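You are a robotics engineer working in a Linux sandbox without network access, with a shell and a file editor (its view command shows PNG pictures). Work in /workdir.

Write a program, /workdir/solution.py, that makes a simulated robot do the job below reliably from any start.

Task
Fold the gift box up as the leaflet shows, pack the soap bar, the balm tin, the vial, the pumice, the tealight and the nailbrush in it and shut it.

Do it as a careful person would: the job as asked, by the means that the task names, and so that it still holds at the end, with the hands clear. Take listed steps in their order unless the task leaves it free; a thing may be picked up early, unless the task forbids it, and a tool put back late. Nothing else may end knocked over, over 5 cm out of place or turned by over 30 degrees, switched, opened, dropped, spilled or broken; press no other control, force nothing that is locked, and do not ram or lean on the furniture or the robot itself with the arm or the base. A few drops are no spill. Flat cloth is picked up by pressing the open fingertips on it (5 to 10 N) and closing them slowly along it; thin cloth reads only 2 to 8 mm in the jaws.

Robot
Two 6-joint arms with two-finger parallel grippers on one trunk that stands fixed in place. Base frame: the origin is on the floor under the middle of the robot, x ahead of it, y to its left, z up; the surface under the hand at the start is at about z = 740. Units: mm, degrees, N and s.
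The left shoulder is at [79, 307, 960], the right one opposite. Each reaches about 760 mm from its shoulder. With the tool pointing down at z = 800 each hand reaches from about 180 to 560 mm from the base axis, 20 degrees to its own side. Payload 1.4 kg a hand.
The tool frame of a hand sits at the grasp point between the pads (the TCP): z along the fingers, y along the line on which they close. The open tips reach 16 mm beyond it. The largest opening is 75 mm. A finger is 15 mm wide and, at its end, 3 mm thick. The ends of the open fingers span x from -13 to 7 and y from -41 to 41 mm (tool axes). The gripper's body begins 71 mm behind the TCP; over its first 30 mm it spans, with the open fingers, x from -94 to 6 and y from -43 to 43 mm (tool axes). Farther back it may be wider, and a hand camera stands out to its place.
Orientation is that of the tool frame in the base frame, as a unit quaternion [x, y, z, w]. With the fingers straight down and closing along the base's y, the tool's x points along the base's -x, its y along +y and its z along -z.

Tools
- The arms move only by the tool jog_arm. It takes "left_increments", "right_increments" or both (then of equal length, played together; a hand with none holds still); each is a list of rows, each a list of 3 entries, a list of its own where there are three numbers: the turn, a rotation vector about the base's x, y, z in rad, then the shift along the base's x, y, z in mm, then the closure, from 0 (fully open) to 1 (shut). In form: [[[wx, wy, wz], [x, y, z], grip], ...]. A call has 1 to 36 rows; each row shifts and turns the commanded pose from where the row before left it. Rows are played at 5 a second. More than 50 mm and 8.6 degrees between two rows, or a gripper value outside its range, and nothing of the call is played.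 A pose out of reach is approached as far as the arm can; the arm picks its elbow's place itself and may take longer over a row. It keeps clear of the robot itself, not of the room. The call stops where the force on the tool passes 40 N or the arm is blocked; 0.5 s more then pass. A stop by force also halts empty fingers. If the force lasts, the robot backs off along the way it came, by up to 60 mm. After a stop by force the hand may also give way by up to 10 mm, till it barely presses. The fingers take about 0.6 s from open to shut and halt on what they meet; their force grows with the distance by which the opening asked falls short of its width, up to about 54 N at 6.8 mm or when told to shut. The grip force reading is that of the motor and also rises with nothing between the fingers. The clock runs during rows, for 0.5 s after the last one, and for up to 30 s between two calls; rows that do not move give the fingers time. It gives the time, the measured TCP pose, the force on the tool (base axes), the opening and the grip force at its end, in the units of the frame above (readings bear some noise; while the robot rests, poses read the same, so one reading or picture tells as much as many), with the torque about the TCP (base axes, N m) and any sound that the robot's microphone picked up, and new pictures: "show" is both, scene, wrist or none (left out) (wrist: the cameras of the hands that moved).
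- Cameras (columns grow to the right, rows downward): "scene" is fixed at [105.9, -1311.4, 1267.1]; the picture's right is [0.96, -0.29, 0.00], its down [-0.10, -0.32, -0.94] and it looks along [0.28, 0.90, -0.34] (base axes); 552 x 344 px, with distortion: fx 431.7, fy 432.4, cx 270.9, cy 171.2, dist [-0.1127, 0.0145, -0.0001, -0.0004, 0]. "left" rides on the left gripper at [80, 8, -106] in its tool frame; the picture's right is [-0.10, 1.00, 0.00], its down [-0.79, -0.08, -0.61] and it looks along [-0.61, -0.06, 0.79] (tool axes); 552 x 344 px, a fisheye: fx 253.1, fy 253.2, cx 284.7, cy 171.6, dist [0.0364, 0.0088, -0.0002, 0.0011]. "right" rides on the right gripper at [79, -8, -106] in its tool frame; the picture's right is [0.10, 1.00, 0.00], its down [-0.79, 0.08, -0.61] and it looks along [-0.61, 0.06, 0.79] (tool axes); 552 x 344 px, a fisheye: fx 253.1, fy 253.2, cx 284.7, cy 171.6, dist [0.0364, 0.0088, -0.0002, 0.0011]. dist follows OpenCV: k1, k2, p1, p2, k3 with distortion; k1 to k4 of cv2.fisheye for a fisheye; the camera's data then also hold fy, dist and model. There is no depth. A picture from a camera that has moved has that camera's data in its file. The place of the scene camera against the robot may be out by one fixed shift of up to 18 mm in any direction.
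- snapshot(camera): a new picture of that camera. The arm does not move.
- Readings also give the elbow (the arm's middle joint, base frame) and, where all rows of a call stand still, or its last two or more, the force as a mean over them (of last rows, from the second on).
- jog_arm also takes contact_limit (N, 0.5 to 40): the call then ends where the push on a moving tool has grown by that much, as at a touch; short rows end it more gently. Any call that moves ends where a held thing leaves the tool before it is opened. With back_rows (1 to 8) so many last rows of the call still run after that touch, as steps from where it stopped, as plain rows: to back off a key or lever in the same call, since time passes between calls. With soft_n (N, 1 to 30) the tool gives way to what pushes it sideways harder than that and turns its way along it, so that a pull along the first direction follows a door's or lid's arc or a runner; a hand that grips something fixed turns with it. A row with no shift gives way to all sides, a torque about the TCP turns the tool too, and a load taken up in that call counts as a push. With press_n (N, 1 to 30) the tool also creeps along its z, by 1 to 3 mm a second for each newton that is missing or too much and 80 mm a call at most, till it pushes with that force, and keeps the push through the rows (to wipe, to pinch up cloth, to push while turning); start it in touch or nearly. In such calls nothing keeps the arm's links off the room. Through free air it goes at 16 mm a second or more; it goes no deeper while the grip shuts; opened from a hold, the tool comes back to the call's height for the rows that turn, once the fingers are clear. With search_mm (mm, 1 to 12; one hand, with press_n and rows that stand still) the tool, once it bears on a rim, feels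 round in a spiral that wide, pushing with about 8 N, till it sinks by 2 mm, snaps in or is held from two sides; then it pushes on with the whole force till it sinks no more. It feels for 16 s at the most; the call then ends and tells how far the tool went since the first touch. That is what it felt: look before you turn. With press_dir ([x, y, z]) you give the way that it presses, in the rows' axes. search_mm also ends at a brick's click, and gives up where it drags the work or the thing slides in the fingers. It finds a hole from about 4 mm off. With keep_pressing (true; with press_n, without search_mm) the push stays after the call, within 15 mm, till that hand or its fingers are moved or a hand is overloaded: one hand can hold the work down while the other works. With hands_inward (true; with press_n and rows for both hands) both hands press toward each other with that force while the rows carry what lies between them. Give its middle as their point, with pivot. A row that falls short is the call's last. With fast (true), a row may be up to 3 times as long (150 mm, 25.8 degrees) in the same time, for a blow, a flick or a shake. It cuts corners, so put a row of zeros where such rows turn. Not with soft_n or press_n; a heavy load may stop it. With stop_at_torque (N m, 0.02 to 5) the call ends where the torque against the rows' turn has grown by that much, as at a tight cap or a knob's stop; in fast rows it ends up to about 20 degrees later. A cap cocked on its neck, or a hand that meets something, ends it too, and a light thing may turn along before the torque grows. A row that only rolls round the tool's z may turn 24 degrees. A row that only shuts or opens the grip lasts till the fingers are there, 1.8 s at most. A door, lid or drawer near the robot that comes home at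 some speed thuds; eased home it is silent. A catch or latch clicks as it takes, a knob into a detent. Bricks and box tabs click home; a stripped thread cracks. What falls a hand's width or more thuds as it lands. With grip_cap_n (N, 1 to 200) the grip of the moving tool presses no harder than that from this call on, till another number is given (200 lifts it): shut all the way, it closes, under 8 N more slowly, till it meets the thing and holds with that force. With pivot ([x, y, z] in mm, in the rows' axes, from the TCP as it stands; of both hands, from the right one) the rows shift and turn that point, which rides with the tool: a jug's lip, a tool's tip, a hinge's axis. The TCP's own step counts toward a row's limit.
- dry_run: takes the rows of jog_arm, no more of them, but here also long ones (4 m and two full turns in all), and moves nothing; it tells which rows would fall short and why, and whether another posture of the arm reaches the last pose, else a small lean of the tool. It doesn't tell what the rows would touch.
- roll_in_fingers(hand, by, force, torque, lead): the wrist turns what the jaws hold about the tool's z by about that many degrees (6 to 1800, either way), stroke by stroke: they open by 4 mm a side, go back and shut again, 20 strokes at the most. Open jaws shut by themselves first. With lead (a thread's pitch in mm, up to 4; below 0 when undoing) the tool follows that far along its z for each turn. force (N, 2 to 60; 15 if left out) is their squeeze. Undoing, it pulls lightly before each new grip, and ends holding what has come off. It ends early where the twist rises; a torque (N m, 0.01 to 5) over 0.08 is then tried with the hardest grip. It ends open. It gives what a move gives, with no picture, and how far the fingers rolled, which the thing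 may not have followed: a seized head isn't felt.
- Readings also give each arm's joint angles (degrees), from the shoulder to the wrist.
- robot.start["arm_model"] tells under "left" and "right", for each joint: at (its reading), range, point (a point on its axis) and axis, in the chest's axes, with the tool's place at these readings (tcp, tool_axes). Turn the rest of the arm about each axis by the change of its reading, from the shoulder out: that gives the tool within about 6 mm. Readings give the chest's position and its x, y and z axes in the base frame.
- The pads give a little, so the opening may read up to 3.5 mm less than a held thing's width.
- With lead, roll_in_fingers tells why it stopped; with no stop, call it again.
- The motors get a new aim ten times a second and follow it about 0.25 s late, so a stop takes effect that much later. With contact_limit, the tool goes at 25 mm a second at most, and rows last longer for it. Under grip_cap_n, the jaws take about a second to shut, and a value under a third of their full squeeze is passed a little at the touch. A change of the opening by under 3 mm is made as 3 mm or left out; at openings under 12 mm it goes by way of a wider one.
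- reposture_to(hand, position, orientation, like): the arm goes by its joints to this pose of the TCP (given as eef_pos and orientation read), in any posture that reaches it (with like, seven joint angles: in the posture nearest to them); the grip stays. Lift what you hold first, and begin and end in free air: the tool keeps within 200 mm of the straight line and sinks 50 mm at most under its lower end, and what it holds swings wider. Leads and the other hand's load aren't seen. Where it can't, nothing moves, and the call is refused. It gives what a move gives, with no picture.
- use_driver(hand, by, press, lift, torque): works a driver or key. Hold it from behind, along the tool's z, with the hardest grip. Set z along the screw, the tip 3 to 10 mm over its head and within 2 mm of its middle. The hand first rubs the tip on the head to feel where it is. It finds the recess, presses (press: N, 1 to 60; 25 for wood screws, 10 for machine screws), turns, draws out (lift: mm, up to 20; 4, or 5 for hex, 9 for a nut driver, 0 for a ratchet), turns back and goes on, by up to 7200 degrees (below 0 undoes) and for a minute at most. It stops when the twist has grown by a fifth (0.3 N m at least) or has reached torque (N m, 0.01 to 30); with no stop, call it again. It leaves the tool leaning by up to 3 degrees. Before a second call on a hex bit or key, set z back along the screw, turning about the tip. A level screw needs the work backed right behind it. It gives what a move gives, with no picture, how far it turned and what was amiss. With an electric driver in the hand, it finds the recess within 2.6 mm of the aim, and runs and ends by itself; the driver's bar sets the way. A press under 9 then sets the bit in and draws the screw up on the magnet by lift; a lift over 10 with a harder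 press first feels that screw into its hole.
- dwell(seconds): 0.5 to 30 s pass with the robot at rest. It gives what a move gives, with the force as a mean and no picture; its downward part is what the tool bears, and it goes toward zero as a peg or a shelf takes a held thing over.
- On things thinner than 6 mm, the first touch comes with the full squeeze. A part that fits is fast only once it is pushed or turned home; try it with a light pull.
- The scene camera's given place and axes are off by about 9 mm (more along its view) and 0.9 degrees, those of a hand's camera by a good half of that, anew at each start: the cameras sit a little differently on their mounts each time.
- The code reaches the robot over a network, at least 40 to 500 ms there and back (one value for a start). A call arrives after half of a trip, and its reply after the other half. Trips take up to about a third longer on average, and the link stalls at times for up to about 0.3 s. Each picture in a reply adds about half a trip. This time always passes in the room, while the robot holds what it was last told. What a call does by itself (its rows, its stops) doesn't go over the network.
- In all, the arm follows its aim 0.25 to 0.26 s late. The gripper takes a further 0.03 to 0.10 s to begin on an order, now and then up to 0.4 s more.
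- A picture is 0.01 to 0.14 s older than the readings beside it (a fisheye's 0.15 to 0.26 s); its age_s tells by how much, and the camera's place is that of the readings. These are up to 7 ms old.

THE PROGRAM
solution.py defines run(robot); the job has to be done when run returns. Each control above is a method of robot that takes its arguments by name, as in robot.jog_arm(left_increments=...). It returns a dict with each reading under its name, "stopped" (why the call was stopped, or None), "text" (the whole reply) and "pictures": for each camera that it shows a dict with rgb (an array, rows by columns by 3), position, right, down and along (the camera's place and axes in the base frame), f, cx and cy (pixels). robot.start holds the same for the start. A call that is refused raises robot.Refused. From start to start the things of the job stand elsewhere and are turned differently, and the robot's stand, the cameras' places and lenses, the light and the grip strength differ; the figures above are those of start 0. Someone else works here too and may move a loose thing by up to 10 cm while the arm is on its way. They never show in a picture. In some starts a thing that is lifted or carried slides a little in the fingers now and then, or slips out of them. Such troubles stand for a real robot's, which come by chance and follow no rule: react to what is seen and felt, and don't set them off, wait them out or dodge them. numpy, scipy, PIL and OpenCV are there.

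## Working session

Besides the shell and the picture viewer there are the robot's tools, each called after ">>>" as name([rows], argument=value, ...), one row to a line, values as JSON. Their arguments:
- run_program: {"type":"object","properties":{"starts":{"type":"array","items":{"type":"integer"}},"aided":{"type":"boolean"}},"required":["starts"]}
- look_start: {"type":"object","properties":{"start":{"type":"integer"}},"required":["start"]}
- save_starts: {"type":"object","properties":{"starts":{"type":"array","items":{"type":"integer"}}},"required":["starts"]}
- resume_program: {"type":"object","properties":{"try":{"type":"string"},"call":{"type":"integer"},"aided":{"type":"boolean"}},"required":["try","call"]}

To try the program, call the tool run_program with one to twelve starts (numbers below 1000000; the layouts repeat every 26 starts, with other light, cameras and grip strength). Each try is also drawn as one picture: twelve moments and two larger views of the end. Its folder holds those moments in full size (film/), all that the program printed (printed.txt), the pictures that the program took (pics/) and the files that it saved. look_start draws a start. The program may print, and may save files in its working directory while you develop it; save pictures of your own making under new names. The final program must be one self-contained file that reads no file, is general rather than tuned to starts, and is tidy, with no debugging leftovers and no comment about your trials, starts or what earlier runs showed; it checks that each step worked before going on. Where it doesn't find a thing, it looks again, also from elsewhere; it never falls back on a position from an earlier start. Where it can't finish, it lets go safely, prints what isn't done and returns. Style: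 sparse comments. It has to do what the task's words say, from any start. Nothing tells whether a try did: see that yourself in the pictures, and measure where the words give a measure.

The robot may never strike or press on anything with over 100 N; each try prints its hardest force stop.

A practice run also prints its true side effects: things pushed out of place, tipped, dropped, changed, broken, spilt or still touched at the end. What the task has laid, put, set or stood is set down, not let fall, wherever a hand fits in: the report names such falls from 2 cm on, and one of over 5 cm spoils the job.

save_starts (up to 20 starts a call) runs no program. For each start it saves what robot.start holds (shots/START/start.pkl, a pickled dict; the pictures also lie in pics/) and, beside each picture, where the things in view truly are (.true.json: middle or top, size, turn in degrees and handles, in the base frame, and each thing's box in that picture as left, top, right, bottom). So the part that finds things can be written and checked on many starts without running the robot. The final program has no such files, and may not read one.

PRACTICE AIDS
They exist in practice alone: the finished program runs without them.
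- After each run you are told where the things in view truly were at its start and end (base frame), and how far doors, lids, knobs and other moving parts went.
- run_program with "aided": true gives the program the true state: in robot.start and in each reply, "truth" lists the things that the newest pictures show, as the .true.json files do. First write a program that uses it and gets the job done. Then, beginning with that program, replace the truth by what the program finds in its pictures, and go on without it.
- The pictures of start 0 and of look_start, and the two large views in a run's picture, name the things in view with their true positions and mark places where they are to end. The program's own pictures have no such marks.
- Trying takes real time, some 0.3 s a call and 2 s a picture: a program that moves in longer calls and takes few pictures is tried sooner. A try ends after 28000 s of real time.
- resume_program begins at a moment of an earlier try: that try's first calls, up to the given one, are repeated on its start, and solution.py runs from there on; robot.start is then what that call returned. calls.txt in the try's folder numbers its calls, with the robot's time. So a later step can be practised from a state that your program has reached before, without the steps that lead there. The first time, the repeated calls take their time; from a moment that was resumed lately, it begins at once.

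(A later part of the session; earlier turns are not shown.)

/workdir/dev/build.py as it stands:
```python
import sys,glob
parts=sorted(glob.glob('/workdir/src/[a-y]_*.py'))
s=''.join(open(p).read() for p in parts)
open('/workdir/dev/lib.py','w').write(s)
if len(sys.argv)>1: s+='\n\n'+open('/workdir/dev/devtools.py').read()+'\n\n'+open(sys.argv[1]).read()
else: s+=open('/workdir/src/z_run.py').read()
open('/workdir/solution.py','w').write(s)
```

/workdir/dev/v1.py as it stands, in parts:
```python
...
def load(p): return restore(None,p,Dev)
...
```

```bash
cd /workdir && cat src/g_look.py src/g_survey.py src/i_pack.py
```

```text
# ---------------------------------------------------------------- looking

# The table as a grid of cells: rows along x, columns along y.
CELL = 4.0
GRID = np.stack(np.meshgrid(np.arange(0, 1000, CELL), np.arange(-760, 760, CELL), indexing="ij"), -1)
# A hand picture with the joint angles that it was taken at.
Shot = namedtuple("Shot", "arm q pic")
# Views of the blank in postures like those of the work: target u and v, distance, yaw, pitch and sideways lean.
BLANK_VIEWS = ((60, 0, 340, -70, 0, 0), (-110, -30, 220, -105, 0, 0), (0, 60, 220, -35, 0, 35),
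               (200, 0, 240, 0, 30, 0), (170, 60, 240, 0, 15, 30), (0, 60, 220, 105, 0, 0))


def from_above(pic, camera, xy, z):
    """A picture's colours at places on a level plane, and which of them it shows from steeply enough."""
    d = np.concatenate([xy, np.full(xy.shape[:-1] + (1,), z)], -1) - camera[0]
    uv = pic.pixels(d @ camera[1])
    rgb = cv2.remap(cv2.GaussianBlur(pic.rgb, (0, 0), 0.7), *uv.astype(np.float32).transpose(2, 0, 1), cv2.INTER_LINEAR)
    return rgb, pic.holds(uv) & (uv[..., 1] < 245) & (unit(d)[..., 2] < -0.42)


def stamp(outlines, yaw, size):
    """Outlines turned by yaw and drawn as grid cells round the middle of a square."""
    mask = np.zeros((2 * size + 1,) * 2, np.uint8)
    for outline in outlines:
        cv2.fillPoly(mask, [np.rint(16 * ((outline @ rz(yaw)[:2, :2].T)[:, ::-1] / CELL + size)).astype(np.int32)], 1, shift=4)
    return mask


def best_match(votes, outlines, yaws):
    """Where outlines lie on cells that vote for them, with a rim of cells against: (share of agreement, place and yaw)."""
    size, found = int(max(np.linalg.norm(o, axis=1).max() for o in outlines) / CELL) + 8, []
    for yaw in yaws:
        mask = stamp(outlines, yaw, size)
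        kernel = 2.0 * mask - cv2.dilate(mask, np.ones((13, 13)))
        score = cv2.filter2D(votes.astype(np.float32), -1, kernel, borderType=cv2.BORDER_CONSTANT) / np.abs(kernel).sum()
        found.append((score.max(), vec(*GRID[np.unravel_index(score.argmax(), score.shape)], yaw)))
    return max(found, key=lambda f: f[0])


class Looker(Mover):
    """Finds things with the hands' cameras."""

    def __init__(self, robot):
        super().__init__(robot)
        self.shots = []
        self.balance = {hand: white_balance(robot.start["pictures"][hand]) for hand in HANDS}

    def photograph(self, arm, goal=None):
        if goal is not None:
            self.travel(arm, goal, 0.0, rest=2)
        pic = develop(self.robot.snapshot(camera=arm.name)["pictures"][arm.name], self.balance[arm.name])
        self.shots.append(Shot(arm, arm.q - BACKLASH * arm.trend, pic))
        return pic

    def votes(self, judge, z=TABLE):
        """The mean over the pictures of what judge says of each cell's colour; 0 is no opinion."""
        total, count = 0.0, 1e-6
        for arm, q, pic in self.shots:
            rgb, shown = from_above(pic, arm.camera(q=q), GRID, z)
            vote = judge(rgb, pic) * shown
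            total, count = total + vote, count + np.abs(vote)
        return total / count

    def view_aim(self, arm, target, far, yaw, pitch, lean=0.0):
        """An aim from which the hand's camera has a point of the box frame in the clear part of its picture."""
        out = heading(self.to_world(target)[0] - arm.points[0]) - self.box[2]
        R = rz(out) @ ry(-pitch) @ rx(-arm.side * lean) @ rz(yaw) @ DOWN
        return Aim(target - far * R @ arm.mount[1] @ unit(vec(0, -0.3, 1)), R, arm.mount[0], 0.0)

    def view(self, arm, target, far, yaw, pitch, lean=0, shun=()):
        """The possible view that is nearest to the one asked for, and its yaw."""
        def aims(far, yaw, pitch, lean):
            aim = self.view_aim(arm, target, far, yaw, pitch, lean)
            if any(abs(yaw - y) < 40 for y in shun) or aim.at[2] - target[2] < 0.55 * far:
                return []
            fingers = self.fingers(aim)
            return [aim] if min(self.gap_to_box(fingers, self.angles), self.gap_to_room(fingers)) > 25 else []

        other = self.other(arm)
        views = by_cost((far + vec(-40, 0, 60), far, 0.3), (range(-105, 106, 35), yaw, 0.4), (range(-15, 46, 15), pitch, 1),
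                        (np.unique([0, lean / 2, lean]), lean, 1.2))
        view = self.choose(arm, views, aims, enough=20, avoid=self.balls(other) if other.exit else None)
        return aims(*view)[0], view[1]

    def find_box(self):
        """Look over the table till the box is seen."""
        self.shots, frames = [], fold_frames(self.angles)
        outlines = [(flat @ frames[name][0].T + frames[name][1])[:, :2] for name, flat in BORDERS.items()]
        for inward, lift, pitch in ((38, 10, 0), (15, 0, 10), (55, 0, 20)):
            for arm in self.arms.values():
                self.learn_mount(arm, self.photograph(arm, vec(inward, lift, 85, 95 - lift - pitch, 90, 0)))
                self.photograph(arm, vec(inward - 45, lift, 85, 90 - lift - pitch, 90, 0))
            votes = self.votes(lambda rgb, pic: is_card(rgb) - 1.0 * is_ground(rgb))
            share, box = best_match(votes, outlines, range(-90, 91, 5))
            if share > 0.45:
                self.box = box
                self.forget_box(12, 3)
                return
        raise Trouble("the box is not to be seen")

    def calibrate(self):
        """Learn each arm's errors from views of the flat blank."""
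        for arm in self.arms.values():
            s, good, bad = arm.side, 0, 0
            for u, v, far, yaw, pitch, lean in BLANK_VIEWS * 2:
                pic = self.photograph(arm, self.view(arm, vec(u, s * v, 0), far, s * yaw, pitch, lean)[0])
                self.learn_mount(arm, pic)
                good, bad = (good + 1, 0) if self.see_box(arm, pic) else (good, bad + 1)
                self.saw(arm, pic, {})
                if good == len(BLANK_VIEWS):
                    break
                if bad == 2:
                    self.find_box()
            else:
                raise Trouble(f"the {arm.name} hand's camera does not make out the flat box")

    def look(self, arm, target, loose, far=330, mm=10, deg=4):
        """Find the box's place and its loose creases (name: spread), from another side if need be."""
        if not self.other(arm).exit:
            self.park(self.other(arm))
        tried = []
        for attempt in range(5):
            if attempt == 3:
                self.find_box()
                self.park(self.other(arm))
                tried, mm, deg = [], 20, 6
            before = self.box, self.angles, self.cover.copy()
            aim, yaw = self.view(arm, target, far, -35 * arm.side, 0, shun=tried)
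            pic = self.photograph(arm, aim)
            tried.append(yaw)
            self.glimpse_box(arm, pic, loose, mm, deg)
            fit = self.see_box(arm, pic, {name: 4 for name in loose})
            self.saw(arm, pic, loose)
            if fit:
                return fit
            self.box, self.angles, self.cover = before
        raise Trouble("the box does not look as it should")

    def saw(self, *a):
        pass


# ---------------------------------------------------------------- the things to pack

COLOURS = dict(cream=(240, 240, 225), green=(122, 167, 128), orange=(235, 175, 100), yellow=(226, 198, 120), label=(240, 216, 213),
               white=(255, 255, 255), grey=(202, 200, 191), lilac=(242, 212, 254), bristle=(125, 118, 102), wood=(208, 179, 132))
# Sizes, the height of its pattern, the least match that counts, and the pattern's parts: colour, place, length, width (0: a disc).
Thing = namedtuple("Thing", "long wide high mark least parts")
THINGS = {
    "soap bar": Thing(55, 36, 19, 19, 0.3, (("cream", 0, 55, 36), ("green", 0, 24, 36))),
    "balm tin": Thing(41, 41, 18, 18, 0.28, (("orange", 0, 37, 0),)),
    "vial": Thing(61, 30, 18, 17, 0.27, (("yellow", 5, 41, 24), ("label", 6, 29, 16), ("white", -24, 12, 14))),
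    "pumice": Thing(56, 36, 19, 12, 0.5, (("grey", 0, 56, 37), ("grey", 0, 20, 37))),
    "tealight": Thing(38, 38, 16, 15, 0.45, (("lilac", 0, 38, 0),)),
    "nailbrush": Thing(62, 28, 19, 15, 0.4, (("bristle", 0, 56, 22),)),
}
BOARD, BOARD_TOP = vec(130, 60), TABLE + 8
# Where a thing lies (x, y and the height that it rests on), its heading, and how well its pattern matched.
Spot = namedtuple("Spot", "at turn score")


def likeness(rgb, colour, white=255):
    """How much each colour is like a named one, from 0 to 1, in a picture that clips at white."""
    seen, known = np.minimum(rgb, white), np.minimum(COLOURS[colour], white)
    (red, blue), (red0, blue0) = tints(seen), tints(known)
    light = np.log((seen.mean(-1) + 1) / known.mean())
    return np.exp(-((red - red0) ** 2 + (blue - blue0) ** 2) / (2 * 0.065 ** 2) - light ** 2 / (2 * 0.25 ** 2)).astype(np.float32)


def square(middle, reach, cell):
    steps = np.arange(-round(reach / cell), round(reach / cell) + 1) * cell
    return np.stack(np.meshgrid(steps, steps, indexing="ij"), -1) + middle


@lru_cache(maxsize=None)
def pattern(name, yaw, cell):
    """For each part of a thing a kernel that asks for its colour there and for none of it round about."""
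    along, across = np.moveaxis(square(0, 42, cell) @ rz(yaw)[:2, :2], -1, 0)
    painted, zones = {}, []
    for colour, at, long, wide in THINGS[name].parts:
        out = np.maximum(np.abs(along - at) - long / 2, np.abs(across) - wide / 2) if wide else np.hypot(along - at, across) - long / 2
        inside = np.clip(0.5 - out / cell, 0, 1)
        painted = {c: mask * (1 - inside) for c, mask in painted.items()}
        painted[colour] = painted.get(colour, 0) + inside
        zones.append((colour, inside, np.clip(0.5 - (out - 6) / cell, 0, 1)))
    masks = [(colour, inside * painted[colour], near * (1 - painted[colour])) for colour, inside, near in zones]
    return [(colour, (part / part.sum() - rim / rim.sum()).astype(np.float32)) for colour, part, rim in masks]


def match_thing(name, pic, camera, middle, reach, cell, yaws):
    thing, best = THINGS[name], Spot(middle, 0, 0)
    rgb, shown = from_above(pic, camera, square(middle[:2], reach + 42, cell), middle[2] + thing.mark)
    like = {part[0]: likeness(rgb, part[0], pic.white) * shown for part in thing.parts}
    for yaw in yaws if thing.long > thing.wide else (0,):
        parts = [cv2.matchTemplate(like[colour], kernel, cv2.TM_CCORR) for colour, kernel in pattern(name, int(yaw), cell)]
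        score = np.maximum(parts, 0).prod(0) ** (1 / len(parts))
        if score.max() > best.score:
            place = square(middle[:2], reach, cell)[np.unravel_index(score.argmax(), score.shape)]
            best = Spot(vec(*place, middle[2]), yaw, score.max())
    return best


def spot_thing(name, pic, camera, middle, reach):
    """The best match for a thing within reach of a place, lying at that place's height."""
    rough = match_thing(name, pic, camera, middle, reach, 2, range(0, 360, 12))
    return match_thing(name, pic, camera, rough.at, 4, 1, rough.turn + np.arange(-12, 13, 2))


def corners(half):
    return half * vec((1, 1), (-1, 1), (-1, -1), (1, -1))


class Surveyor(Looker):
    """Knows where the boards, the things on them and whatever else is on the table lie."""

    def __init__(self, robot):
        super().__init__(robot)
        self.boards, self.spots = [], {}

    def find_boards(self):
        wood = self.votes(lambda rgb, pic: (likeness(rgb, "wood", pic.white) > 0.2) - 1.0 * is_table(rgb), BOARD_TOP)
        self.boards = []
        for _ in range(2):
            share, at = best_match(wood, [corners(BOARD)], range(0, 180, 2))
            if share > 0.35:
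                self.boards.append(Block(at[:2], at[2], BOARD, BOARD_TOP))
                wood[beyond(self.boards[-1], GRID) < 0] = -1

    def find_clutter(self):
        """Blocks round all that stands on the table besides the blank, the boards and the things."""
        votes = self.votes(lambda rgb, pic: is_table(rgb) - 0.02 * (is_ground(rgb) | is_card(rgb)))
        parts = ndimage.label(ndimage.binary_opening(votes > 0, iterations=2))[0]
        table = np.argwhere(parts == np.bincount(parts[parts > 0]).argmax())
        top = cv2.fillConvexPoly(np.zeros(votes.shape, np.uint8), cv2.convexHull(table[:, ::-1].astype(np.int32)), 1)
        flat = (GRID - self.box[:2]) @ rz(self.box[2])[:2, :2]
        known = [outside(name, flat) for name in PANELS] + [beyond(block, GRID) for block in self.boards]
        known += [np.linalg.norm(GRID - spot.at[:2], axis=-1) - 35 for spot in self.spots.values()]
        parts, count = ndimage.label(ndimage.binary_opening((votes < 0) & (top > 0) & (np.min(known, 0) > 10), iterations=3))
        blocks = []
        for k in range(1, count + 1):
            at, size, angle = cv2.minAreaRect(GRID[parts == k].astype(np.float32))
            half = vec(*size) / 2 + 4
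            blocks += [Block(vec(*at), angle, half, TABLE + 45), Block(vec(*at), angle, np.maximum(half - 25, 0), TABLE + min(120, 2 * min(half)))]
        return blocks

    def in_tray(self, at, margin=0):
        return (np.abs(self.to_box(at)[0][:2] - (2, 0)) < vec(72, 103) - margin).all()

    def spot_things(self, arm, pic, middle, reach):
        """Note the things that a picture shows near a place, and name them."""
        camera, found = arm.camera(), {}
        for name, thing in THINGS.items():
            spot = spot_thing(name, pic, camera, vec(*middle[:2], TABLE + 5), reach)
            around = square(spot.at[:2], 44, 4)
            rgb = from_above(pic, camera, around, BOARD_TOP)[0][np.linalg.norm(around - spot.at[:2], axis=-1) > 36]
            wood = (likeness(rgb, "wood", pic.white) > 0.2).mean() > 0.3
            height = TABLE + CARD if self.in_tray(spot.at) else BOARD_TOP if wood else TABLE
            found[name] = spot_thing(name, pic, camera, vec(*spot.at[:2], height), 8)
        seen = []
        for name in sorted(found, key=lambda n: -found[n].score / THINGS[n].least):
            spot, thing = found[name], THINGS[name]
            if spot.score > thing.least and all(np.linalg.norm(spot.at - found[n].at) > 25 for n in seen):
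                seen.append(name)
                self.set_spot(name, spot)
        self.spotted(arm, pic, found, seen)
        return seen

    def spotted(self, *a):
        pass

    def set_spot(self, name, spot):
        thing, self.spots[name] = THINGS[name], spot
        self.blocks[name] = Block(spot.at[:2], spot.turn, vec(thing.long, thing.wide) / 2, spot.at[2] + thing.high)

    def nearest_arm(self, at):
        return self.left if at[1] > self.box[1] / 2 else self.right

    def look_for_things(self, arm, place, far, reach, shun=()):
        if self.in_tray(place, -60):
            self.park(self.other(arm))
        aim, yaw = self.view(arm, self.to_box(vec(*place[:2], BOARD_TOP + 10))[0], far, 0, 0, shun=shun)
        return self.spot_things(arm, self.photograph(arm, aim), place, reach), yaw

    def search(self, names, near):
        """Look for things near a place first, then over the box, then all over the table, with either camera."""
        places = sorted((vec(x, y, TABLE) for x in (300, 450, 600) for y in range(-525, 526, 150)), key=lambda p: np.linalg.norm(p[:2] - near[:2]))
        looks = [(self.nearest_arm(p), p) for p in [near, *places[:4], self.to_world(np.zeros(3))[0], *places[4:]]]
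        looks.insert(3, (self.other(looks[0][0]), near))
        for arm, place in looks:
            try:
                names = set(names) - set(self.look_for_things(arm, place, 290, 150)[0])
            except Trouble:
                continue
            if not names:
                return
        raise Trouble("not to be found: " + ", ".join(sorted(names)))

    def survey(self):
        self.blocks["unknown"] = Block(WORK[:2], 0, vec(900, 900), TABLE + 30)
        self.find_box()
        self.calibrate()
        self.find_boards()
        for board in self.boards:
            self.look_for_things(self.nearest_arm(board.at), vec(*board.at, TABLE), 290, 130)
        missing = [name for name in THINGS if name not in self.spots]
        if missing:
            bare = min(self.boards or [TRUNK], key=lambda b: sum(beyond(b, spot.at[:2]) < 0 for spot in self.spots.values()))
            self.search(missing, vec(*bare.at, TABLE))
        del self.blocks["unknown"]
        self.blocks.update(enumerate(self.boards + self.find_clutter()))


# ---------------------------------------------------------------- packing

# The things go in two behind each other, in three files across the box.
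FILES = {56: ("vial", "balm tin"), 0: ("soap bar", "pumice"), -56: ("nailbrush", "tealight")}
LOAD = vec(*[(x, 0, 8, 20) for x in (-16, 0, 16)])


def around(thing, at, heading, lean, tilt, width):
    """The fingers either side of a thing that rests at a place, their slanted edge facing the heading."""
    R = rz(heading) @ ry(-lean) @ rx(tilt) @ DOWN
    deep = 2 + 7 * cos(lean) + 7.5 * abs(sin(lean)) + thing.wide / 2 * abs(sin(tilt))
    return Aim(at, R, TIP - (0, 0, 7) - deep * R[2], closure(min(75, width)))


def raised(aim, mm, **changes):
    return aim._replace(at=aim.at + mm * UP, **changes)


class Packer(Folder):
    def __init__(self, robot):
        super().__init__(robot)
        self.packed = {}

    def slots(self, name):
        """The free places for a thing in the box."""
        v, pair = next((v, pair) for v, pair in FILES.items() if name in pair)
        long, mate = THINGS[name].long, pair[1 - pair.index(name)]
        gap = (134 - long - THINGS[mate].long) / 3
        rows = [vec(-64 + gap + long / 2, v, CARD), vec(70 - gap - long / 2, v, CARD)]
        if mate in self.packed:
            return [max(rows, key=lambda slot: abs(slot[0] - self.packed[mate][0]))]
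        return rows[::-1]

    def finger_room(self, aim, name):
        fingers = self.fingers(aim)
        others = [block for key, block in self.blocks.items() if key != name and block.top > BOARD_TOP]
        return min(gap_to_blocks(fingers, others), self.gap_to_box(fingers, self.angles, ("floor",)))

    def plan_carry(self, arm, name, goals, ways):
        """Aims to take a thing across (way 0) or along (90) and to set it down at a goal (place, headings), with the room they have."""
        thing, spot = THINGS[name], self.spots[name]
        at, turn = self.to_box(spot.at)[0], spot.turn - self.box[2]
        headings = [turn + way + flip for way in ways for flip in (0, 180)] if thing.long > thing.wide else range(-150, 181, 30)
        best = 2, None, None

        def room(aim, lift):
            return min(self.finger_room(aim, name) + 4, self.rate(arm, [aim, raised(aim, lift)], least=2)[0])

        for lean, tilt in by_cost(((0, 10, 20, 30, 40), 14, 1), ((-8, 0, 8), 0, 3)):
            takes = [around(thing, at, h, lean, tilt, 24 + (thing.wide if abs(sin(h - turn)) < 0.5 else thing.long)) for h in headings]
            take_room, take = max(((min(16, room(aim, 80)), aim) for aim in takes), key=lambda r: r[0])
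            if take_room <= best[0]:
                continue
            width = 75 * (1 - take.grip) - 16
            for change in (0, -8, 8):
                puts = [around(thing, place, h, lean + change, tilt, width)._replace(point=take.point) for place, turns in goals for h in turns]
                put_room, put = max(((min(12, room(aim, 85)), aim) for aim in puts), key=lambda r: r[0])
                best = max(best, (min(take_room, put_room) - abs(change) / 4, take, put), key=lambda b: b[0])
            if best[0] >= 8:
                break
        return best

    def carry(self, arm, name, take, put):
        thing, width = THINGS[name], 75 * (1 - put.grip) - 8
        self.travel(arm, raised(take, 70), rest=2)
        before = self.spots[name]
        if name not in self.spot_things(arm, self.photograph(arm), before.at, 60):
            return
        shift = rz(-self.box[2]) @ (self.spots[name].at - before.at)
        if np.linalg.norm(shift) > 15 or thing.long > thing.wide and abs(wrap(self.spots[name].turn - before.turn, 180)) > 10:
            return
        take = take._replace(at=take.at + shift)
        self.move(arm, [raised(take, 28)], 14, rest=1)
        self.settle(arm)
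        self.move(arm, [take], 6, rest=1)
        self.tell("around " + name, arm, take.point)
        self.move(arm, [take._replace(grip=SHUT)], rest=6, grip_cap_n=14)
        self.tell("gripped", arm, take.point)
        self.expect(arm, width - 7, width + 4, "the " + name)
        del self.blocks[name]
        try:
            self.move(arm, [raised(take, 80, grip=SHUT)], 12)
            arm.load = LOAD
            self.travel(arm, raised(put, 85, grip=SHUT))
            arm.load = LOAD[:0]
            self.expect(arm, width - 7, width + 4, "the " + name)
            self.move(arm, [raised(put, 30, grip=SHUT)], 10, rest=1)
            self.settle(arm)
            self.insist(arm, [put._replace(grip=SHUT, push=-1.5 * UP)], 5, rest=2)
            self.tell("down", arm, take.point)
        finally:
            p, R = arm.pose()
            self.spots[name] = before._replace(at=vec(*(p + R @ take.point)[:2], TABLE))
        self.move(arm, [put], rest=3, grip_cap_n=200)
        self.move(arm, [raised(put, 28)], 6)
        self.move(arm, [raised(put, 85)], 16)

    def lies_well(self, name):
        """Whether a thing is in the tray and leaves room for the flap and the wings."""
        thing, spot = THINGS[name], self.spots[name]
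        at, R = self.to_box(spot.at, rz(spot.turn))
        half = np.abs(R[:2, :2]) @ (thing.long, thing.wide) / 2 if thing.long > thing.wide else thing.wide / 2
        return (at[:2] - half > (-63, -95)).all() and (at[:2] + half < (76, 95)).all()

    def look_in_box(self, arm):
        self.look(arm, vec(15, 0, 15), {"back": 6, "lid": 6}, 270)
        return self.spot_things(arm, self.shots[-1].pic, self.to_world(np.zeros(3))[0], 100)

    def pack(self, name):
        spot = self.spots[name]
        arm = self.nearest_arm(spot.at)
        self.park(self.other(arm))
        if name not in self.look_for_things(arm, spot.at, 230, 120)[0]:
            self.search([name], spot.at)
            return
        round_one = THINGS[name].long == THINGS[name].wide
        room, take, put = self.plan_carry(arm, name, [(slot, (0, -25, 25) if round_one else (0,)) for slot in self.slots(name)], (0,))
        inside = take is not None
        if not inside:
            near = [vec(*(board.at + rz(board.turn)[:2, 0] * k), BOARD_TOP) for board in self.boards for k in (-80, -40, 0, 40, 80)]
            near = [p for p in near if all(np.linalg.norm(p - s.at) > 70 for s in self.spots.values())]
            near = sorted(near, key=lambda p: np.linalg.norm(p[:2] - (400, 280 * arm.side)))[:2]
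            goals = [(self.to_box(p)[0], heading(p - arm.points[0]) - self.box[2] + vec(0, -30, 30)) for p in near]
            room, take, put = self.plan_carry(arm, name, goals, (0, 90)) if goals else (0, None, None)
        self.note(arm, (room, put and put.at, None))
        self.need(arm, room)
        self.carry(arm, name, take, put)
        if inside and self.in_tray(self.spots[name].at) and name in self.look_in_box(arm) and self.lies_well(name):
            self.packed[name] = put.at
```

```bash
cd /workdir && python dev/build.py dev/e0.py && python - <<'E'
import pickle
L=pickle.load(open('dev/layouts.pkl','rb'))
print(type(L)); 
for i in (1,5,9,13): print(L[i])
E
cat dev/lay.py | head -40; cat dev/v1.py
```

```text
<class 'dict'>
{'box': array([362.        , -56.        ,  -6.91122712]), 'items': {'soap bar': array([357., 182., -96.]), 'balm tin': array([ 440.,  167., -110.]), 'vial': array([ 524.,  151., -103.]), 'pumice': array([ 339., -346.,   59.]), 'tealight': array([ 418., -379.,   67.]), 'nailbrush': array([ 496., -413.,   73.])}, 'boards': [array([440., 167., -10.]), array([ 418., -379.,  157.])]}
{'box': array([379.        , -36.        , -31.94475278]), 'items': {'soap bar': array([542., 309., 130.]), 'balm tin': array([473., 259., 116.]), 'vial': array([404., 210., 123.]), 'pumice': array([ 522., -411., -121.]), 'tealight': array([ 443., -377., -113.]), 'nailbrush': array([ 365., -344., -107.])}, 'boards': [array([473.        , 259.33333333,  35.6553281 ]), array([ 443.33333333, -377.33333333,  -23.11044323])]}
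{'box': array([ 317.        , -169.        ,   -8.61564818]), 'items': {'soap bar': array([ 358.,  175., -107.]), 'balm tin': array([ 437.,  144., -121.]), 'vial': array([ 515.,  113., -114.]), 'pumice': array([ 521., -443.,  -82.]), 'tealight': array([ 439., -466.,  -74.]), 'nailbrush': array([ 358., -489.,  -68.])}, 'boards': [array([437., 144., -21.]), array([ 439.33333333, -466.        ,   15.75952217])]}
{'box': array([460.        ,  27.        ,  28.61045967]), 'items': {'soap bar': array([678., 344., 100.]), 'balm tin': array([593., 335.,  86.]), 'vial': array([509., 326.,  93.]), 'pumice': array([ 652., -252.,  -62.]), 'tealight': array([ 583., -301.,  -54.]), 'nailbrush': array([ 513., -350.,  -48.])}, 'boards': [array([593., 335., 186.]), array([ 583., -301.,   36.])]}
import sys; sys.path.insert(0,'/workdir/dev')
import numpy as np, cv2, pickle
from truth import *
from cam import *
SETS=(('soap bar','balm tin','vial'),('pumice','tealight','nailbrush'))
def layout(i):
    T=things(i); ctr,a=boxpose(T); L=dict(box=np.r_[ctr,np.degrees(a)],items={},boards=[])
    for S,bn in zip(SETS,('soap board','brush board')):
        P=np.array([T[n]['centre'][:2] for n in S if n in T])
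        for n in S:
            if n in T: L['items'][n]=np.r_[T[n]['centre'][:2],T[n]['yaw']]
        if bn in T: L['boards'].append(np.r_[T[bn]['centre'][:2],T[bn]['yaw']+90])
        elif len(P)==3:
            d=P[:,None]-P[None]; n=np.linalg.norm(d,axis=2); k=np.unravel_index(n.argmax(),n.shape)
            L['boards'].append(np.r_[P.mean(0),np.degrees(np.arctan2(d[k][1],d[k][0]))])
        else: print(i,'missing',S,len(P))
    return L
if __name__=='__main__':
    import lib
    ims=[]; all={}
    for i in range(26):
        L=all[i]=layout(i); ctr,a=L['box'][:2],np.radians(L['box'][2]); s=3.0
        c=load(f'/workdir/shots/{i}/pics/000_scene.png')
        im=boxview(c,ctr,a,-300,520,-400,400,740,s)[:,:,::-1].copy()
        px=lambda P:np.c_[(P[:,0]+300)/s,(400-P[:,1])/s].round().astype(np.int32)
        B=np.array([[np.cos(a),-np.sin(a)],[np.sin(a),np.cos(a)]])
        for n,(_,_,_,o) in lib.PANELS.items(): cv2.polylines(im,[px(o)],True,(0,0,200),1)
        for x,y,k in L['boards']:
            k=np.radians(k); R=np.array([[np.cos(k),-np.sin(k)],[np.sin(k),np.cos(k)]])
            cv2.polylines(im,[px((np.array([[-130,-60],[130,-60],[130,60],[-130,60]])@R.T+[x,y]-ctr)@B)],True,(0,120,0),1)
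        cv2.polylines(im,[px((np.array([[155,420],[155,-420]])-ctr)@B)],False,(0,255,255),1)
        cv2.putText(im,str(i),(3,16),0,0.6,(0,0,0),4);cv2.putText(im,str(i),(3,16),0,0.6,(0,255,255),1)
        ims.append(im)
    pickle.dump(all,open('/workdir/dev/layouts.pkl','wb'))
    ims+= [ims[0]*0]*4
    cv2.imwrite('/workdir/tmp/m.png',np.vstack([np.hstack(ims[k:k+6]) for k in range(0,30,6)]))
import sys,pickle; sys.path.insert(0,'/workdir/dev')
src=open('/workdir/dev/lib.py').read()+'\n'+open('/workdir/dev/devtools.py').read()
exec(src)
def load(p): return restore(None,p,Dev)
def plan_view(c,path='/workdir/tmp/m.png'):
    im=np.full((700,1300,3),255,np.uint8)
    px=lambda P: np.rint(np.c_[650-P[:,1],800-P[:,0]]).astype(np.int32)
    for k,b in c.blocks.items():
        cv2.polylines(im,[px(corners(b.half)@rz(b.turn)[:2,:2].T+b.at)],True,(255,0,0) if b.top<760 else (0,0,255))
    fr=fold_frames(c.angles)
    for n,f in BORDERS.items(): cv2.polylines(im,[px((f@fr[n][0].T+fr[n][1])@rz(c.box[2]).T+(*c.box[:2],0))],True,(0,128,0))
    cv2.imwrite(path,im)
if __name__=='__main__':
    c=load(sys.argv[1]); plan_view(c); print(c.box)
    for k,b in c.blocks.items(): print(k,b.at,round(b.turn),b.half,b.top)
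```

>>> run_program(starts=[1,5,9,13], aided=true)

```text
start 1: the program ran to its end; ended at 772 s after 315 calls; force stops 3, the hardest at 40 N; side effects: none; picture: runs/059_start1/film.png
truly, at the start (base frame, mm): gift box middle [362.0, -56.0, 741.0], turned -97.0 degrees; soap bar middle [357.0, 182.0, 757.0], turned -96.0 degrees; gift box inside top [364.0, -56.0, 743.0], turned -97.0 degrees; balm tin middle [440.0, 167.0, 757.0], turned -110.0 degrees; vial middle [524.0, 151.0, 757.0], turned -103.0 degrees; pumice middle [339.0, -346.0, 757.0], turned 59.0 degrees; tealight middle [418.0, -379.0, 756.0], turned 67.0 degrees; nailbrush middle [496.0, -413.0, 757.0], turned 73.0 degrees; yellow t-shirt middle [492.0, 481.0, 773.0], its own corners (two of the hem, then the upper outer ends) [[507.0, 525.0, 741.0], [512.0, 470.0, 741.0], [511.0, 382.0, 741.0], [441.0, 526.0, 741.0]], the middle of its top edge [490.0, 451.0, 797.0], 19% lying open; muslin middle [504.0, -653.0, 754.0], its own corners [[494.0, -583.0, 741.0], [440.0, -628.0, 741.0], [534.0, -691.0, 767.0], [579.0, -621.0, 741.0]], 22% lying open; brush board middle [418.0, -379.0, 744.0], turned 67.0 degrees; soap board middle [440.0, 167.0, 744.0], turned -100.0 degrees; gift box left front ear middle [276.0, 86.0, 741.0], turned to -0.0 degrees (shut 90.0, open 0.0); gift box left side middle [378.0, 74.0, 741.0], turned to 0.0 degrees (shut 90.0, open 0.0)
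truly, at the end (base frame, mm): gift box middle [328.0, -17.0, 741.0], turned -92.0 degrees; soap bar middle [357.0, 182.0, 757.0], turned -96.0 degrees; gift box inside top [330.0, -17.0, 743.0], turned -92.0 degrees; balm tin middle [440.0, 166.0, 757.0], turned -110.0 degrees; vial middle [524.0, 152.0, 757.0], turned -104.0 degrees; pumice middle [339.0, -346.0, 757.0], turned 59.0 degrees; tealight middle [418.0, -379.0, 756.0], turned 67.0 degrees; nailbrush middle [496.0, -413.0, 757.0], turned 73.0 degrees; brush board middle [418.0, -379.0, 744.0], turned 67.0 degrees; yellow t-shirt middle [492.0, 481.0, 773.0], its own corners (two of the hem, then the upper outer ends) [[507.0, 525.0, 741.0], [512.0, 470.0, 741.0], [511.0, 382.0, 741.0], [441.0, 526.0, 741.0]], the middle of its top edge [490.0, 451.0, 797.0], 19% lying open; gift box right side middle [324.0, -124.0, 766.0], turned to 88.9 degrees (shut 90.0, open 0.0); soap board middle [440.0, 166.0, 744.0], turned -100.0 degrees; gift box left side middle [332.0, 90.0, 766.0], turned to 89.0 degrees (shut 90.0, open 0.0); gift box right back ear middle [398.0, -99.0, 766.0], turned to 90.1 degrees (shut 90.0, open 0.0); gift box right lid wing middle [520.0, -145.0, 770.0], turned to 0.6 degrees (shut 90.0, open 0.0); gift box right front ear middle [252.0, -92.0, 767.0], turned to 89.6 degrees (shut 90.0, open 0.0)
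truly, parts that move: gift box left front ear turns from 90 (shut) to 0 (open) degrees: -0 at the start, -27.9 to 146.2 on the way, 89.6 at the end; gift box left side turns from 90 (shut) to 0 (open) degrees: 0 at the start, 0 to 146.7 on the way, 89 at the end; gift box front wall turns from 90 (shut) to 0 (open) degrees: -0 at the start, -0 to 90 on the way, 89.4 at the end; gift box wall top turns from 90 (shut) to 0 (open) degrees: -0 at the start, -0 to 97.9 on the way, 84.9 at the end; gift box inner wall turns from 90 (shut) to 0 (open) degrees: -0 at the start, -0 to 109.9 on the way, 94.3 at the end; gift box left back ear turns from 90 (shut) to 0 (open) degrees: 0 at the start, -27.9 to 152.6 on the way, 89.3 at the end; gift box right front ear turns from 90 (shut) to 0 (open) degrees: -0 at the start, -70 to 147.4 on the way, 89.6 at the end; gift box right side turns from 90 (shut) to 0 (open) degrees: 0 at the start, 0 to 158.3 on the way, 88.9 at the end
  c263 TROUBLE a move was stopped: stopped in row 9 (right hand): the force on the tool passed its limit at 40 N (the readings are from after the stop); the 
  c278 TROUBLE a move was stopped: stopped in row 9 (right hand): the force on the tool passed its limit at 40 N (the readings are from after the stop); the 
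  c292 TROUBLE a move was stopped: stopped in row 9 (right hand): the force on the tool passed its limit at 40 N (the readings are from after the stop); the 
  c305 TROUBLE the left hand does not feel the card between its fingers
FAILED at 6 Trouble('the left hand does not feel the card between its fingers')
0:c37t66 1:c82t176 2:c172t405 3:c186t447 4:c230t568 5:c243t602

start 5: the program ran to its end; ended at 994 s after 398 calls; force stops 0; side effects: none; picture: runs/059_start5/film.png
truly, at the start (base frame, mm): gift box middle [379.0, -36.0, 741.0], turned -122.0 degrees; soap bar middle [542.0, 309.0, 757.0], turned 130.0 degrees; gift box inside top [380.0, -37.0, 743.0], turned -122.0 degrees; balm tin middle [473.0, 259.0, 757.0], turned 116.0 degrees; vial middle [404.0, 210.0, 757.0], turned 123.0 degrees; pumice middle [522.0, -411.0, 757.0], turned -121.0 degrees; tealight middle [443.0, -377.0, 756.0], turned -113.0 degrees; nailbrush middle [365.0, -344.0, 757.0], turned -107.0 degrees; yellow t-shirt middle [492.0, 531.0, 773.0], its own corners (two of the hem, then the upper outer ends) [[507.0, 575.0, 741.0], [512.0, 520.0, 741.0], [511.0, 432.0, 741.0], [441.0, 576.0, 741.0]], the middle of its top edge [490.0, 501.0, 797.0], 19% lying open; gift box right side middle [309.0, -147.0, 741.0], turned to 0.0 degrees (shut 90.0, open 0.0); gift box right front ear middle [223.0, -92.0, 741.0], turned to -0.0 degrees (shut 90.0, open 0.0); gift box right back ear middle [395.0, -200.0, 741.0], turned to 0.0 degrees (shut 90.0, open 0.0); gift box front wall middle [293.0, 18.0, 741.0], turned to -0.0 degrees (shut 90.0, open 0.0); gift box back wall middle [465.0, -90.0, 741.0], turned to -0.0 degrees (shut 90.0, open 0.0); gift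 box wall top middle [269.0, 33.0, 741.0], turned to -0.0 degrees (shut 90.0, open 0.0); gift box inner wall middle [246.0, 47.0, 741.0], turned to -0.0 degrees (shut 90.0, open 0.0)
truly, at the end (base frame, mm): gift box middle [350.0, 1.0, 741.0], turned -90.0 degrees; soap bar middle [542.0, 309.0, 757.0], turned 130.0 degrees; gift box inside top [351.0, 1.0, 743.0], turned -90.0 degrees; balm tin middle [473.0, 259.0, 757.0], turned 116.0 degrees; vial middle [404.0, 210.0, 757.0], turned 123.0 degrees; pumice middle [522.0, -411.0, 757.0], turned -121.0 degrees; tealight middle [443.0, -377.0, 756.0], turned -113.0 degrees; nailbrush middle [365.0, -344.0, 757.0], turned -107.0 degrees; brush board middle [443.0, -377.0, 744.0], turned -113.0 degrees; soap board middle [473.0, 259.0, 744.0], turned 126.0 degrees; yellow t-shirt middle [492.0, 531.0, 773.0], its own corners (two of the hem, then the upper outer ends) [[507.0, 575.0, 741.0], [512.0, 520.0, 741.0], [511.0, 432.0, 741.0], [441.0, 576.0, 741.0]], the middle of its top edge [490.0, 501.0, 797.0], 19% lying open; gift box right lid wing middle [508.0, -103.0, 833.0], turned to 84.6 degrees (shut 90.0, open 0.0); gift box right side middle [349.0, -106.0, 766.0], turned to 88.9 degrees (shut 90.0, open 0.0); gift box left lid wing middle [509.0, 104.0, 833.0], turned to 84.7 degrees (shut 90.0, open 0.0); gift box left side middle [350.0, 108.0, 766.0], turned to 88.9 degrees (shut 90.0, open 0.0); gift box right front ear middle [276.0, -76.0, 767.0], turned to 89.6 degrees (shut 90.0, open 0.0)
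truly, parts that move: gift box right side turns from 90 (shut) to 0 (open) degrees: 0 at the start, 0 to 153.5 on the way, 88.9 at the end; gift box right front ear turns from 90 (shut) to 0 (open) degrees: -0 at the start, -53.5 to 146.6 on the way, 89.6 at the end; gift box right back ear turns from 90 (shut) to 0 (open) degrees: 0 at the start, -53.4 to 148.1 on the way, 86.4 at the end; gift box front wall turns from 90 (shut) to 0 (open) degrees: -0 at the start, -0 to 90.6 on the way, 89.4 at the end; gift box back wall turns from 90 (shut) to 0 (open) degrees: -0 at the start, -1.1 to 40.8 on the way, 33 at the end; gift box wall top turns from 90 (shut) to 0 (open) degrees: -0 at the start, -0 to 98.4 on the way, 83 at the end; gift box inner wall turns from 90 (shut) to 0 (open) degrees: -0 at the start, -0 to 109.8 on the way, 96.1 at the end; gift box left front ear turns from 90 (shut) to 0 (open) degrees: -0 at the start, -26.7 to 147.4 on the way, 89.6 at the end
FAILED at 9 Trouble('it did not come out as it should')
0:c37t64 1:c117t256 2:c204t463 3:c218t508 4:c264t611 5:c277t646 6:c299t741 7:c346t865 8:c369t934

start 9: the program ran to its end; ended at 1289 s after 522 calls; force stops 0; side effects: none; picture: runs/059_start9/film.png
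truly, at the start (base frame, mm): gift box middle [317.0, -169.0, 741.0], turned -99.0 degrees; soap bar middle [358.0, 175.0, 757.0], turned -107.0 degrees; gift box inside top [318.0, -169.0, 743.0], turned -99.0 degrees; balm tin middle [437.0, 144.0, 757.0], turned -121.0 degrees; vial middle [515.0, 113.0, 757.0], turned -114.0 degrees; pumice middle [521.0, -443.0, 757.0], turned -82.0 degrees; tealight middle [439.0, -466.0, 756.0], turned -74.0 degrees; nailbrush middle [358.0, -489.0, 757.0], turned -68.0 degrees; gift box left front ear middle [236.0, -24.0, 741.0], turned to -0.0 degrees (shut 90.0, open 0.0); gift box left side middle [337.0, -39.0, 741.0], turned to 0.0 degrees (shut 90.0, open 0.0); gift box front wall middle [217.0, -153.0, 741.0], turned to -0.0 degrees (shut 90.0, open 0.0); gift box wall top middle [189.0, -149.0, 741.0], turned to -0.0 degrees (shut 90.0, open 0.0); gift box inner wall middle [162.0, -145.0, 741.0], turned to -0.0 degrees (shut 90.0, open 0.0); gift box left back ear middle [436.0, -55.0, 741.0], turned to 0.0 degrees (shut 90.0, open 0.0); soap board middle [437.0, 144.0, 744.0], turned -111.0 degrees; gift box back wall middle [417.0, -185.0, 741.0], turned to -0.0 degrees (shut 90.0, open 0.0)
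truly, at the end (base frame, mm): gift box middle [339.0, -32.0, 741.0], turned -87.0 degrees; soap bar middle [358.0, 175.0, 757.0], turned -107.0 degrees; gift box inside top [340.0, -32.0, 743.0], turned -87.0 degrees; balm tin middle [437.0, 144.0, 757.0], turned -121.0 degrees; vial middle [501.0, 133.0, 757.0], turned -145.0 degrees; pumice middle [521.0, -443.0, 757.0], turned -82.0 degrees; tealight middle [439.0, -466.0, 756.0], turned -74.0 degrees; nailbrush middle [317.0, -96.0, 752.0], turned 3.0 degrees; yellow t-shirt middle [492.0, 431.0, 773.0], its own corners (two of the hem, then the upper outer ends) [[507.0, 475.0, 741.0], [511.0, 420.0, 741.0], [511.0, 332.0, 741.0], [441.0, 476.0, 741.0]], the middle of its top edge [490.0, 401.0, 797.0], 19% lying open; brush board middle [439.0, -466.0, 744.0], turned -74.0 degrees; gift box right lid wing middle [502.0, -129.0, 834.0], turned to 84.6 degrees (shut 90.0, open 0.0); gift box right side middle [343.0, -139.0, 766.0], turned to 88.9 degrees (shut 90.0, open 0.0); gift box right front ear middle [269.0, -113.0, 767.0], turned to 89.6 degrees (shut 90.0, open 0.0); gift box right back ear middle [416.0, -108.0, 766.0], turned to 88.3 degrees (shut 90.0, open 0.0); soap board middle [437.0, 144.0, 744.0], turned -111.0 degrees; gift box left lid wing middle [493.0, 78.0, 834.0], turned to 85.4 degrees (shut 90.0, open 0.0)
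truly, parts that move: gift box left front ear turns from 90 (shut) to 0 (open) degrees: -0 at the start, -32.7 to 146.9 on the way, 89.6 at the end; gift box left side turns from 90 (shut) to 0 (open) degrees: 0 at the start, 0 to 148 on the way, 88.9 at the end; gift box front wall turns from 90 (shut) to 0 (open) degrees: -0 at the start, -0 to 90.6 on the way, 89.4 at the end; gift box wall top turns from 90 (shut) to 0 (open) degrees: -0 at the start, -0 to 98.2 on the way, 84 at the end; gift box inner wall turns from 90 (shut) to 0 (open) degrees: -0 at the start, -0 to 110 on the way, 95.2 at the end; gift box left back ear turns from 90 (shut) to 0 (open) degrees: 0 at the start, -32.6 to 152.3 on the way, 90 at the end; gift box back wall turns from 90 (shut) to 0 (open) degrees: -0 at the start, -0.3 to 44.7 on the way, 34.6 at the end; gift box right side turns from 90 (shut) to 0 (open) degrees: 0 at the start, 0 to 158.3 on the way, 88.9 at the end
  c269 TROUBLE the left hand has no room for its next move
FAILED at 9 Trouble('it did not come out as it should')
0:c41t80 1:c92t216 2:c187t482 3:c215t559 4:c243t631 5:c256t673 6:c295t785 7:c355t953 8:c378t1027

start 13: the program ran to its end; ended at 1305 s after 505 calls; force stops 0; side effects: none; picture: runs/059_start13/film.png
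truly, at the start (base frame, mm): gift box middle [460.0, 27.0, 741.0], turned -61.0 degrees; soap bar middle [678.0, 344.0, 757.0], turned 100.0 degrees; gift box inside top [461.0, 27.0, 743.0], turned -61.0 degrees; balm tin middle [593.0, 335.0, 757.0], turned 86.0 degrees; vial middle [509.0, 326.0, 757.0], turned 93.0 degrees; pumice middle [652.0, -252.0, 757.0], turned -62.0 degrees; tealight middle [583.0, -301.0, 756.0], turned -54.0 degrees; nailbrush middle [513.0, -350.0, 757.0], turned -48.0 degrees; yellow t-shirt middle [592.0, 581.0, 773.0], its own corners (two of the hem, then the upper outer ends) [[607.0, 625.0, 741.0], [612.0, 570.0, 741.0], [611.0, 482.0, 741.0], [541.0, 626.0, 741.0]], the middle of its top edge [590.0, 551.0, 797.0], 19% lying open; soap board middle [593.0, 335.0, 744.0], turned 96.0 degrees; muslin middle [605.0, -553.0, 754.0], its own corners [[594.0, -483.0, 741.0], [540.0, -528.0, 741.0], [634.0, -591.0, 767.0], [679.0, -521.0, 741.0]], 22% lying open; brush board middle [583.0, -301.0, 744.0], turned -54.0 degrees; gift box left back ear middle [485.0, 190.0, 741.0], turned to 0.0 degrees (shut 90.0, open 0.0); gift box right front ear middle [433.0, -138.0, 741.0], turned to -0.0 degrees (shut 90.0, open 0.0); gift box left lid wing middle [577.0, 229.0, 741.0], turned to 0.0 degrees (shut 90.0, open 0.0); gift box left side middle [397.0, 141.0, 741.0], turned to 0.0 degrees (shut 90.0, open 0.0)
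truly, at the end (base frame, mm): gift box middle [360.0, 7.0, 741.0], turned -90.0 degrees; soap bar middle [678.0, 344.0, 757.0], turned 100.0 degrees; gift box inside top [362.0, 7.0, 743.0], turned -90.0 degrees; balm tin middle [593.0, 335.0, 757.0], turned 86.0 degrees; vial middle [509.0, 326.0, 757.0], turned 93.0 degrees; pumice middle [652.0, -252.0, 757.0], turned -62.0 degrees; tealight middle [583.0, -301.0, 756.0], turned -54.0 degrees; nailbrush middle [337.0, -51.0, 752.0], turned -1.0 degrees; gift box left lid wing middle [513.0, 110.0, 838.0], turned to 85.8 degrees (shut 90.0, open 0.0); gift box left side middle [361.0, 114.0, 766.0], turned to 88.9 degrees (shut 90.0, open 0.0); gift box right lid wing middle [511.0, -98.0, 838.0], turned to 84.2 degrees (shut 90.0, open 0.0); gift box right side middle [359.0, -100.0, 766.0], turned to 88.9 degrees (shut 90.0, open 0.0); brush board middle [583.0, -301.0, 744.0], turned -54.0 degrees; soap board middle [593.0, 335.0, 744.0], turned 96.0 degrees; gift box left back ear middle [434.0, 86.0, 766.0], turned to 89.8 degrees (shut 90.0, open 0.0); gift box right front ear middle [286.0, -70.0, 767.0], turned to 89.6 degrees (shut 90.0, open 0.0)
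truly, parts that move: gift box left back ear turns from 90 (shut) to 0 (open) degrees: 0 at the start, -21.6 to 152.3 on the way, 89.8 at the end; gift box right front ear turns from 90 (shut) to 0 (open) degrees: -0 at the start, -23.7 to 146.8 on the way, 89.6 at the end; gift box left lid wing turns from 90 (shut) to 0 (open) degrees: 0 at the start, 0 to 146.3 on the way, 85.8 at the end; gift box left side turns from 90 (shut) to 0 (open) degrees: 0 at the start, 0 to 144 on the way, 88.9 at the end; gift box left front ear turns from 90 (shut) to 0 (open) degrees: -0 at the start, -21.6 to 147.1 on the way, 89.6 at the end; gift box front wall turns from 90 (shut) to 0 (open) degrees: -0 at the start, -0 to 90.7 on the way, 89.4 at the end; gift box wall top turns from 90 (shut) to 0 (open) degrees: -0 at the start, -0 to 98.4 on the way, 84.1 at the end; gift box inner wall turns from 90 (shut) to 0 (open) degrees: -0 at the start, -0 to 109.9 on the way, 95.1 at the end
FAILED at 9 Trouble('it did not come out as it should')
0:c37t86 1:c94t246 2:c192t528 3:c206t571 4:c236t647 5:c248t683 6:c272t758 7:c332t934 8:c353t1001
```

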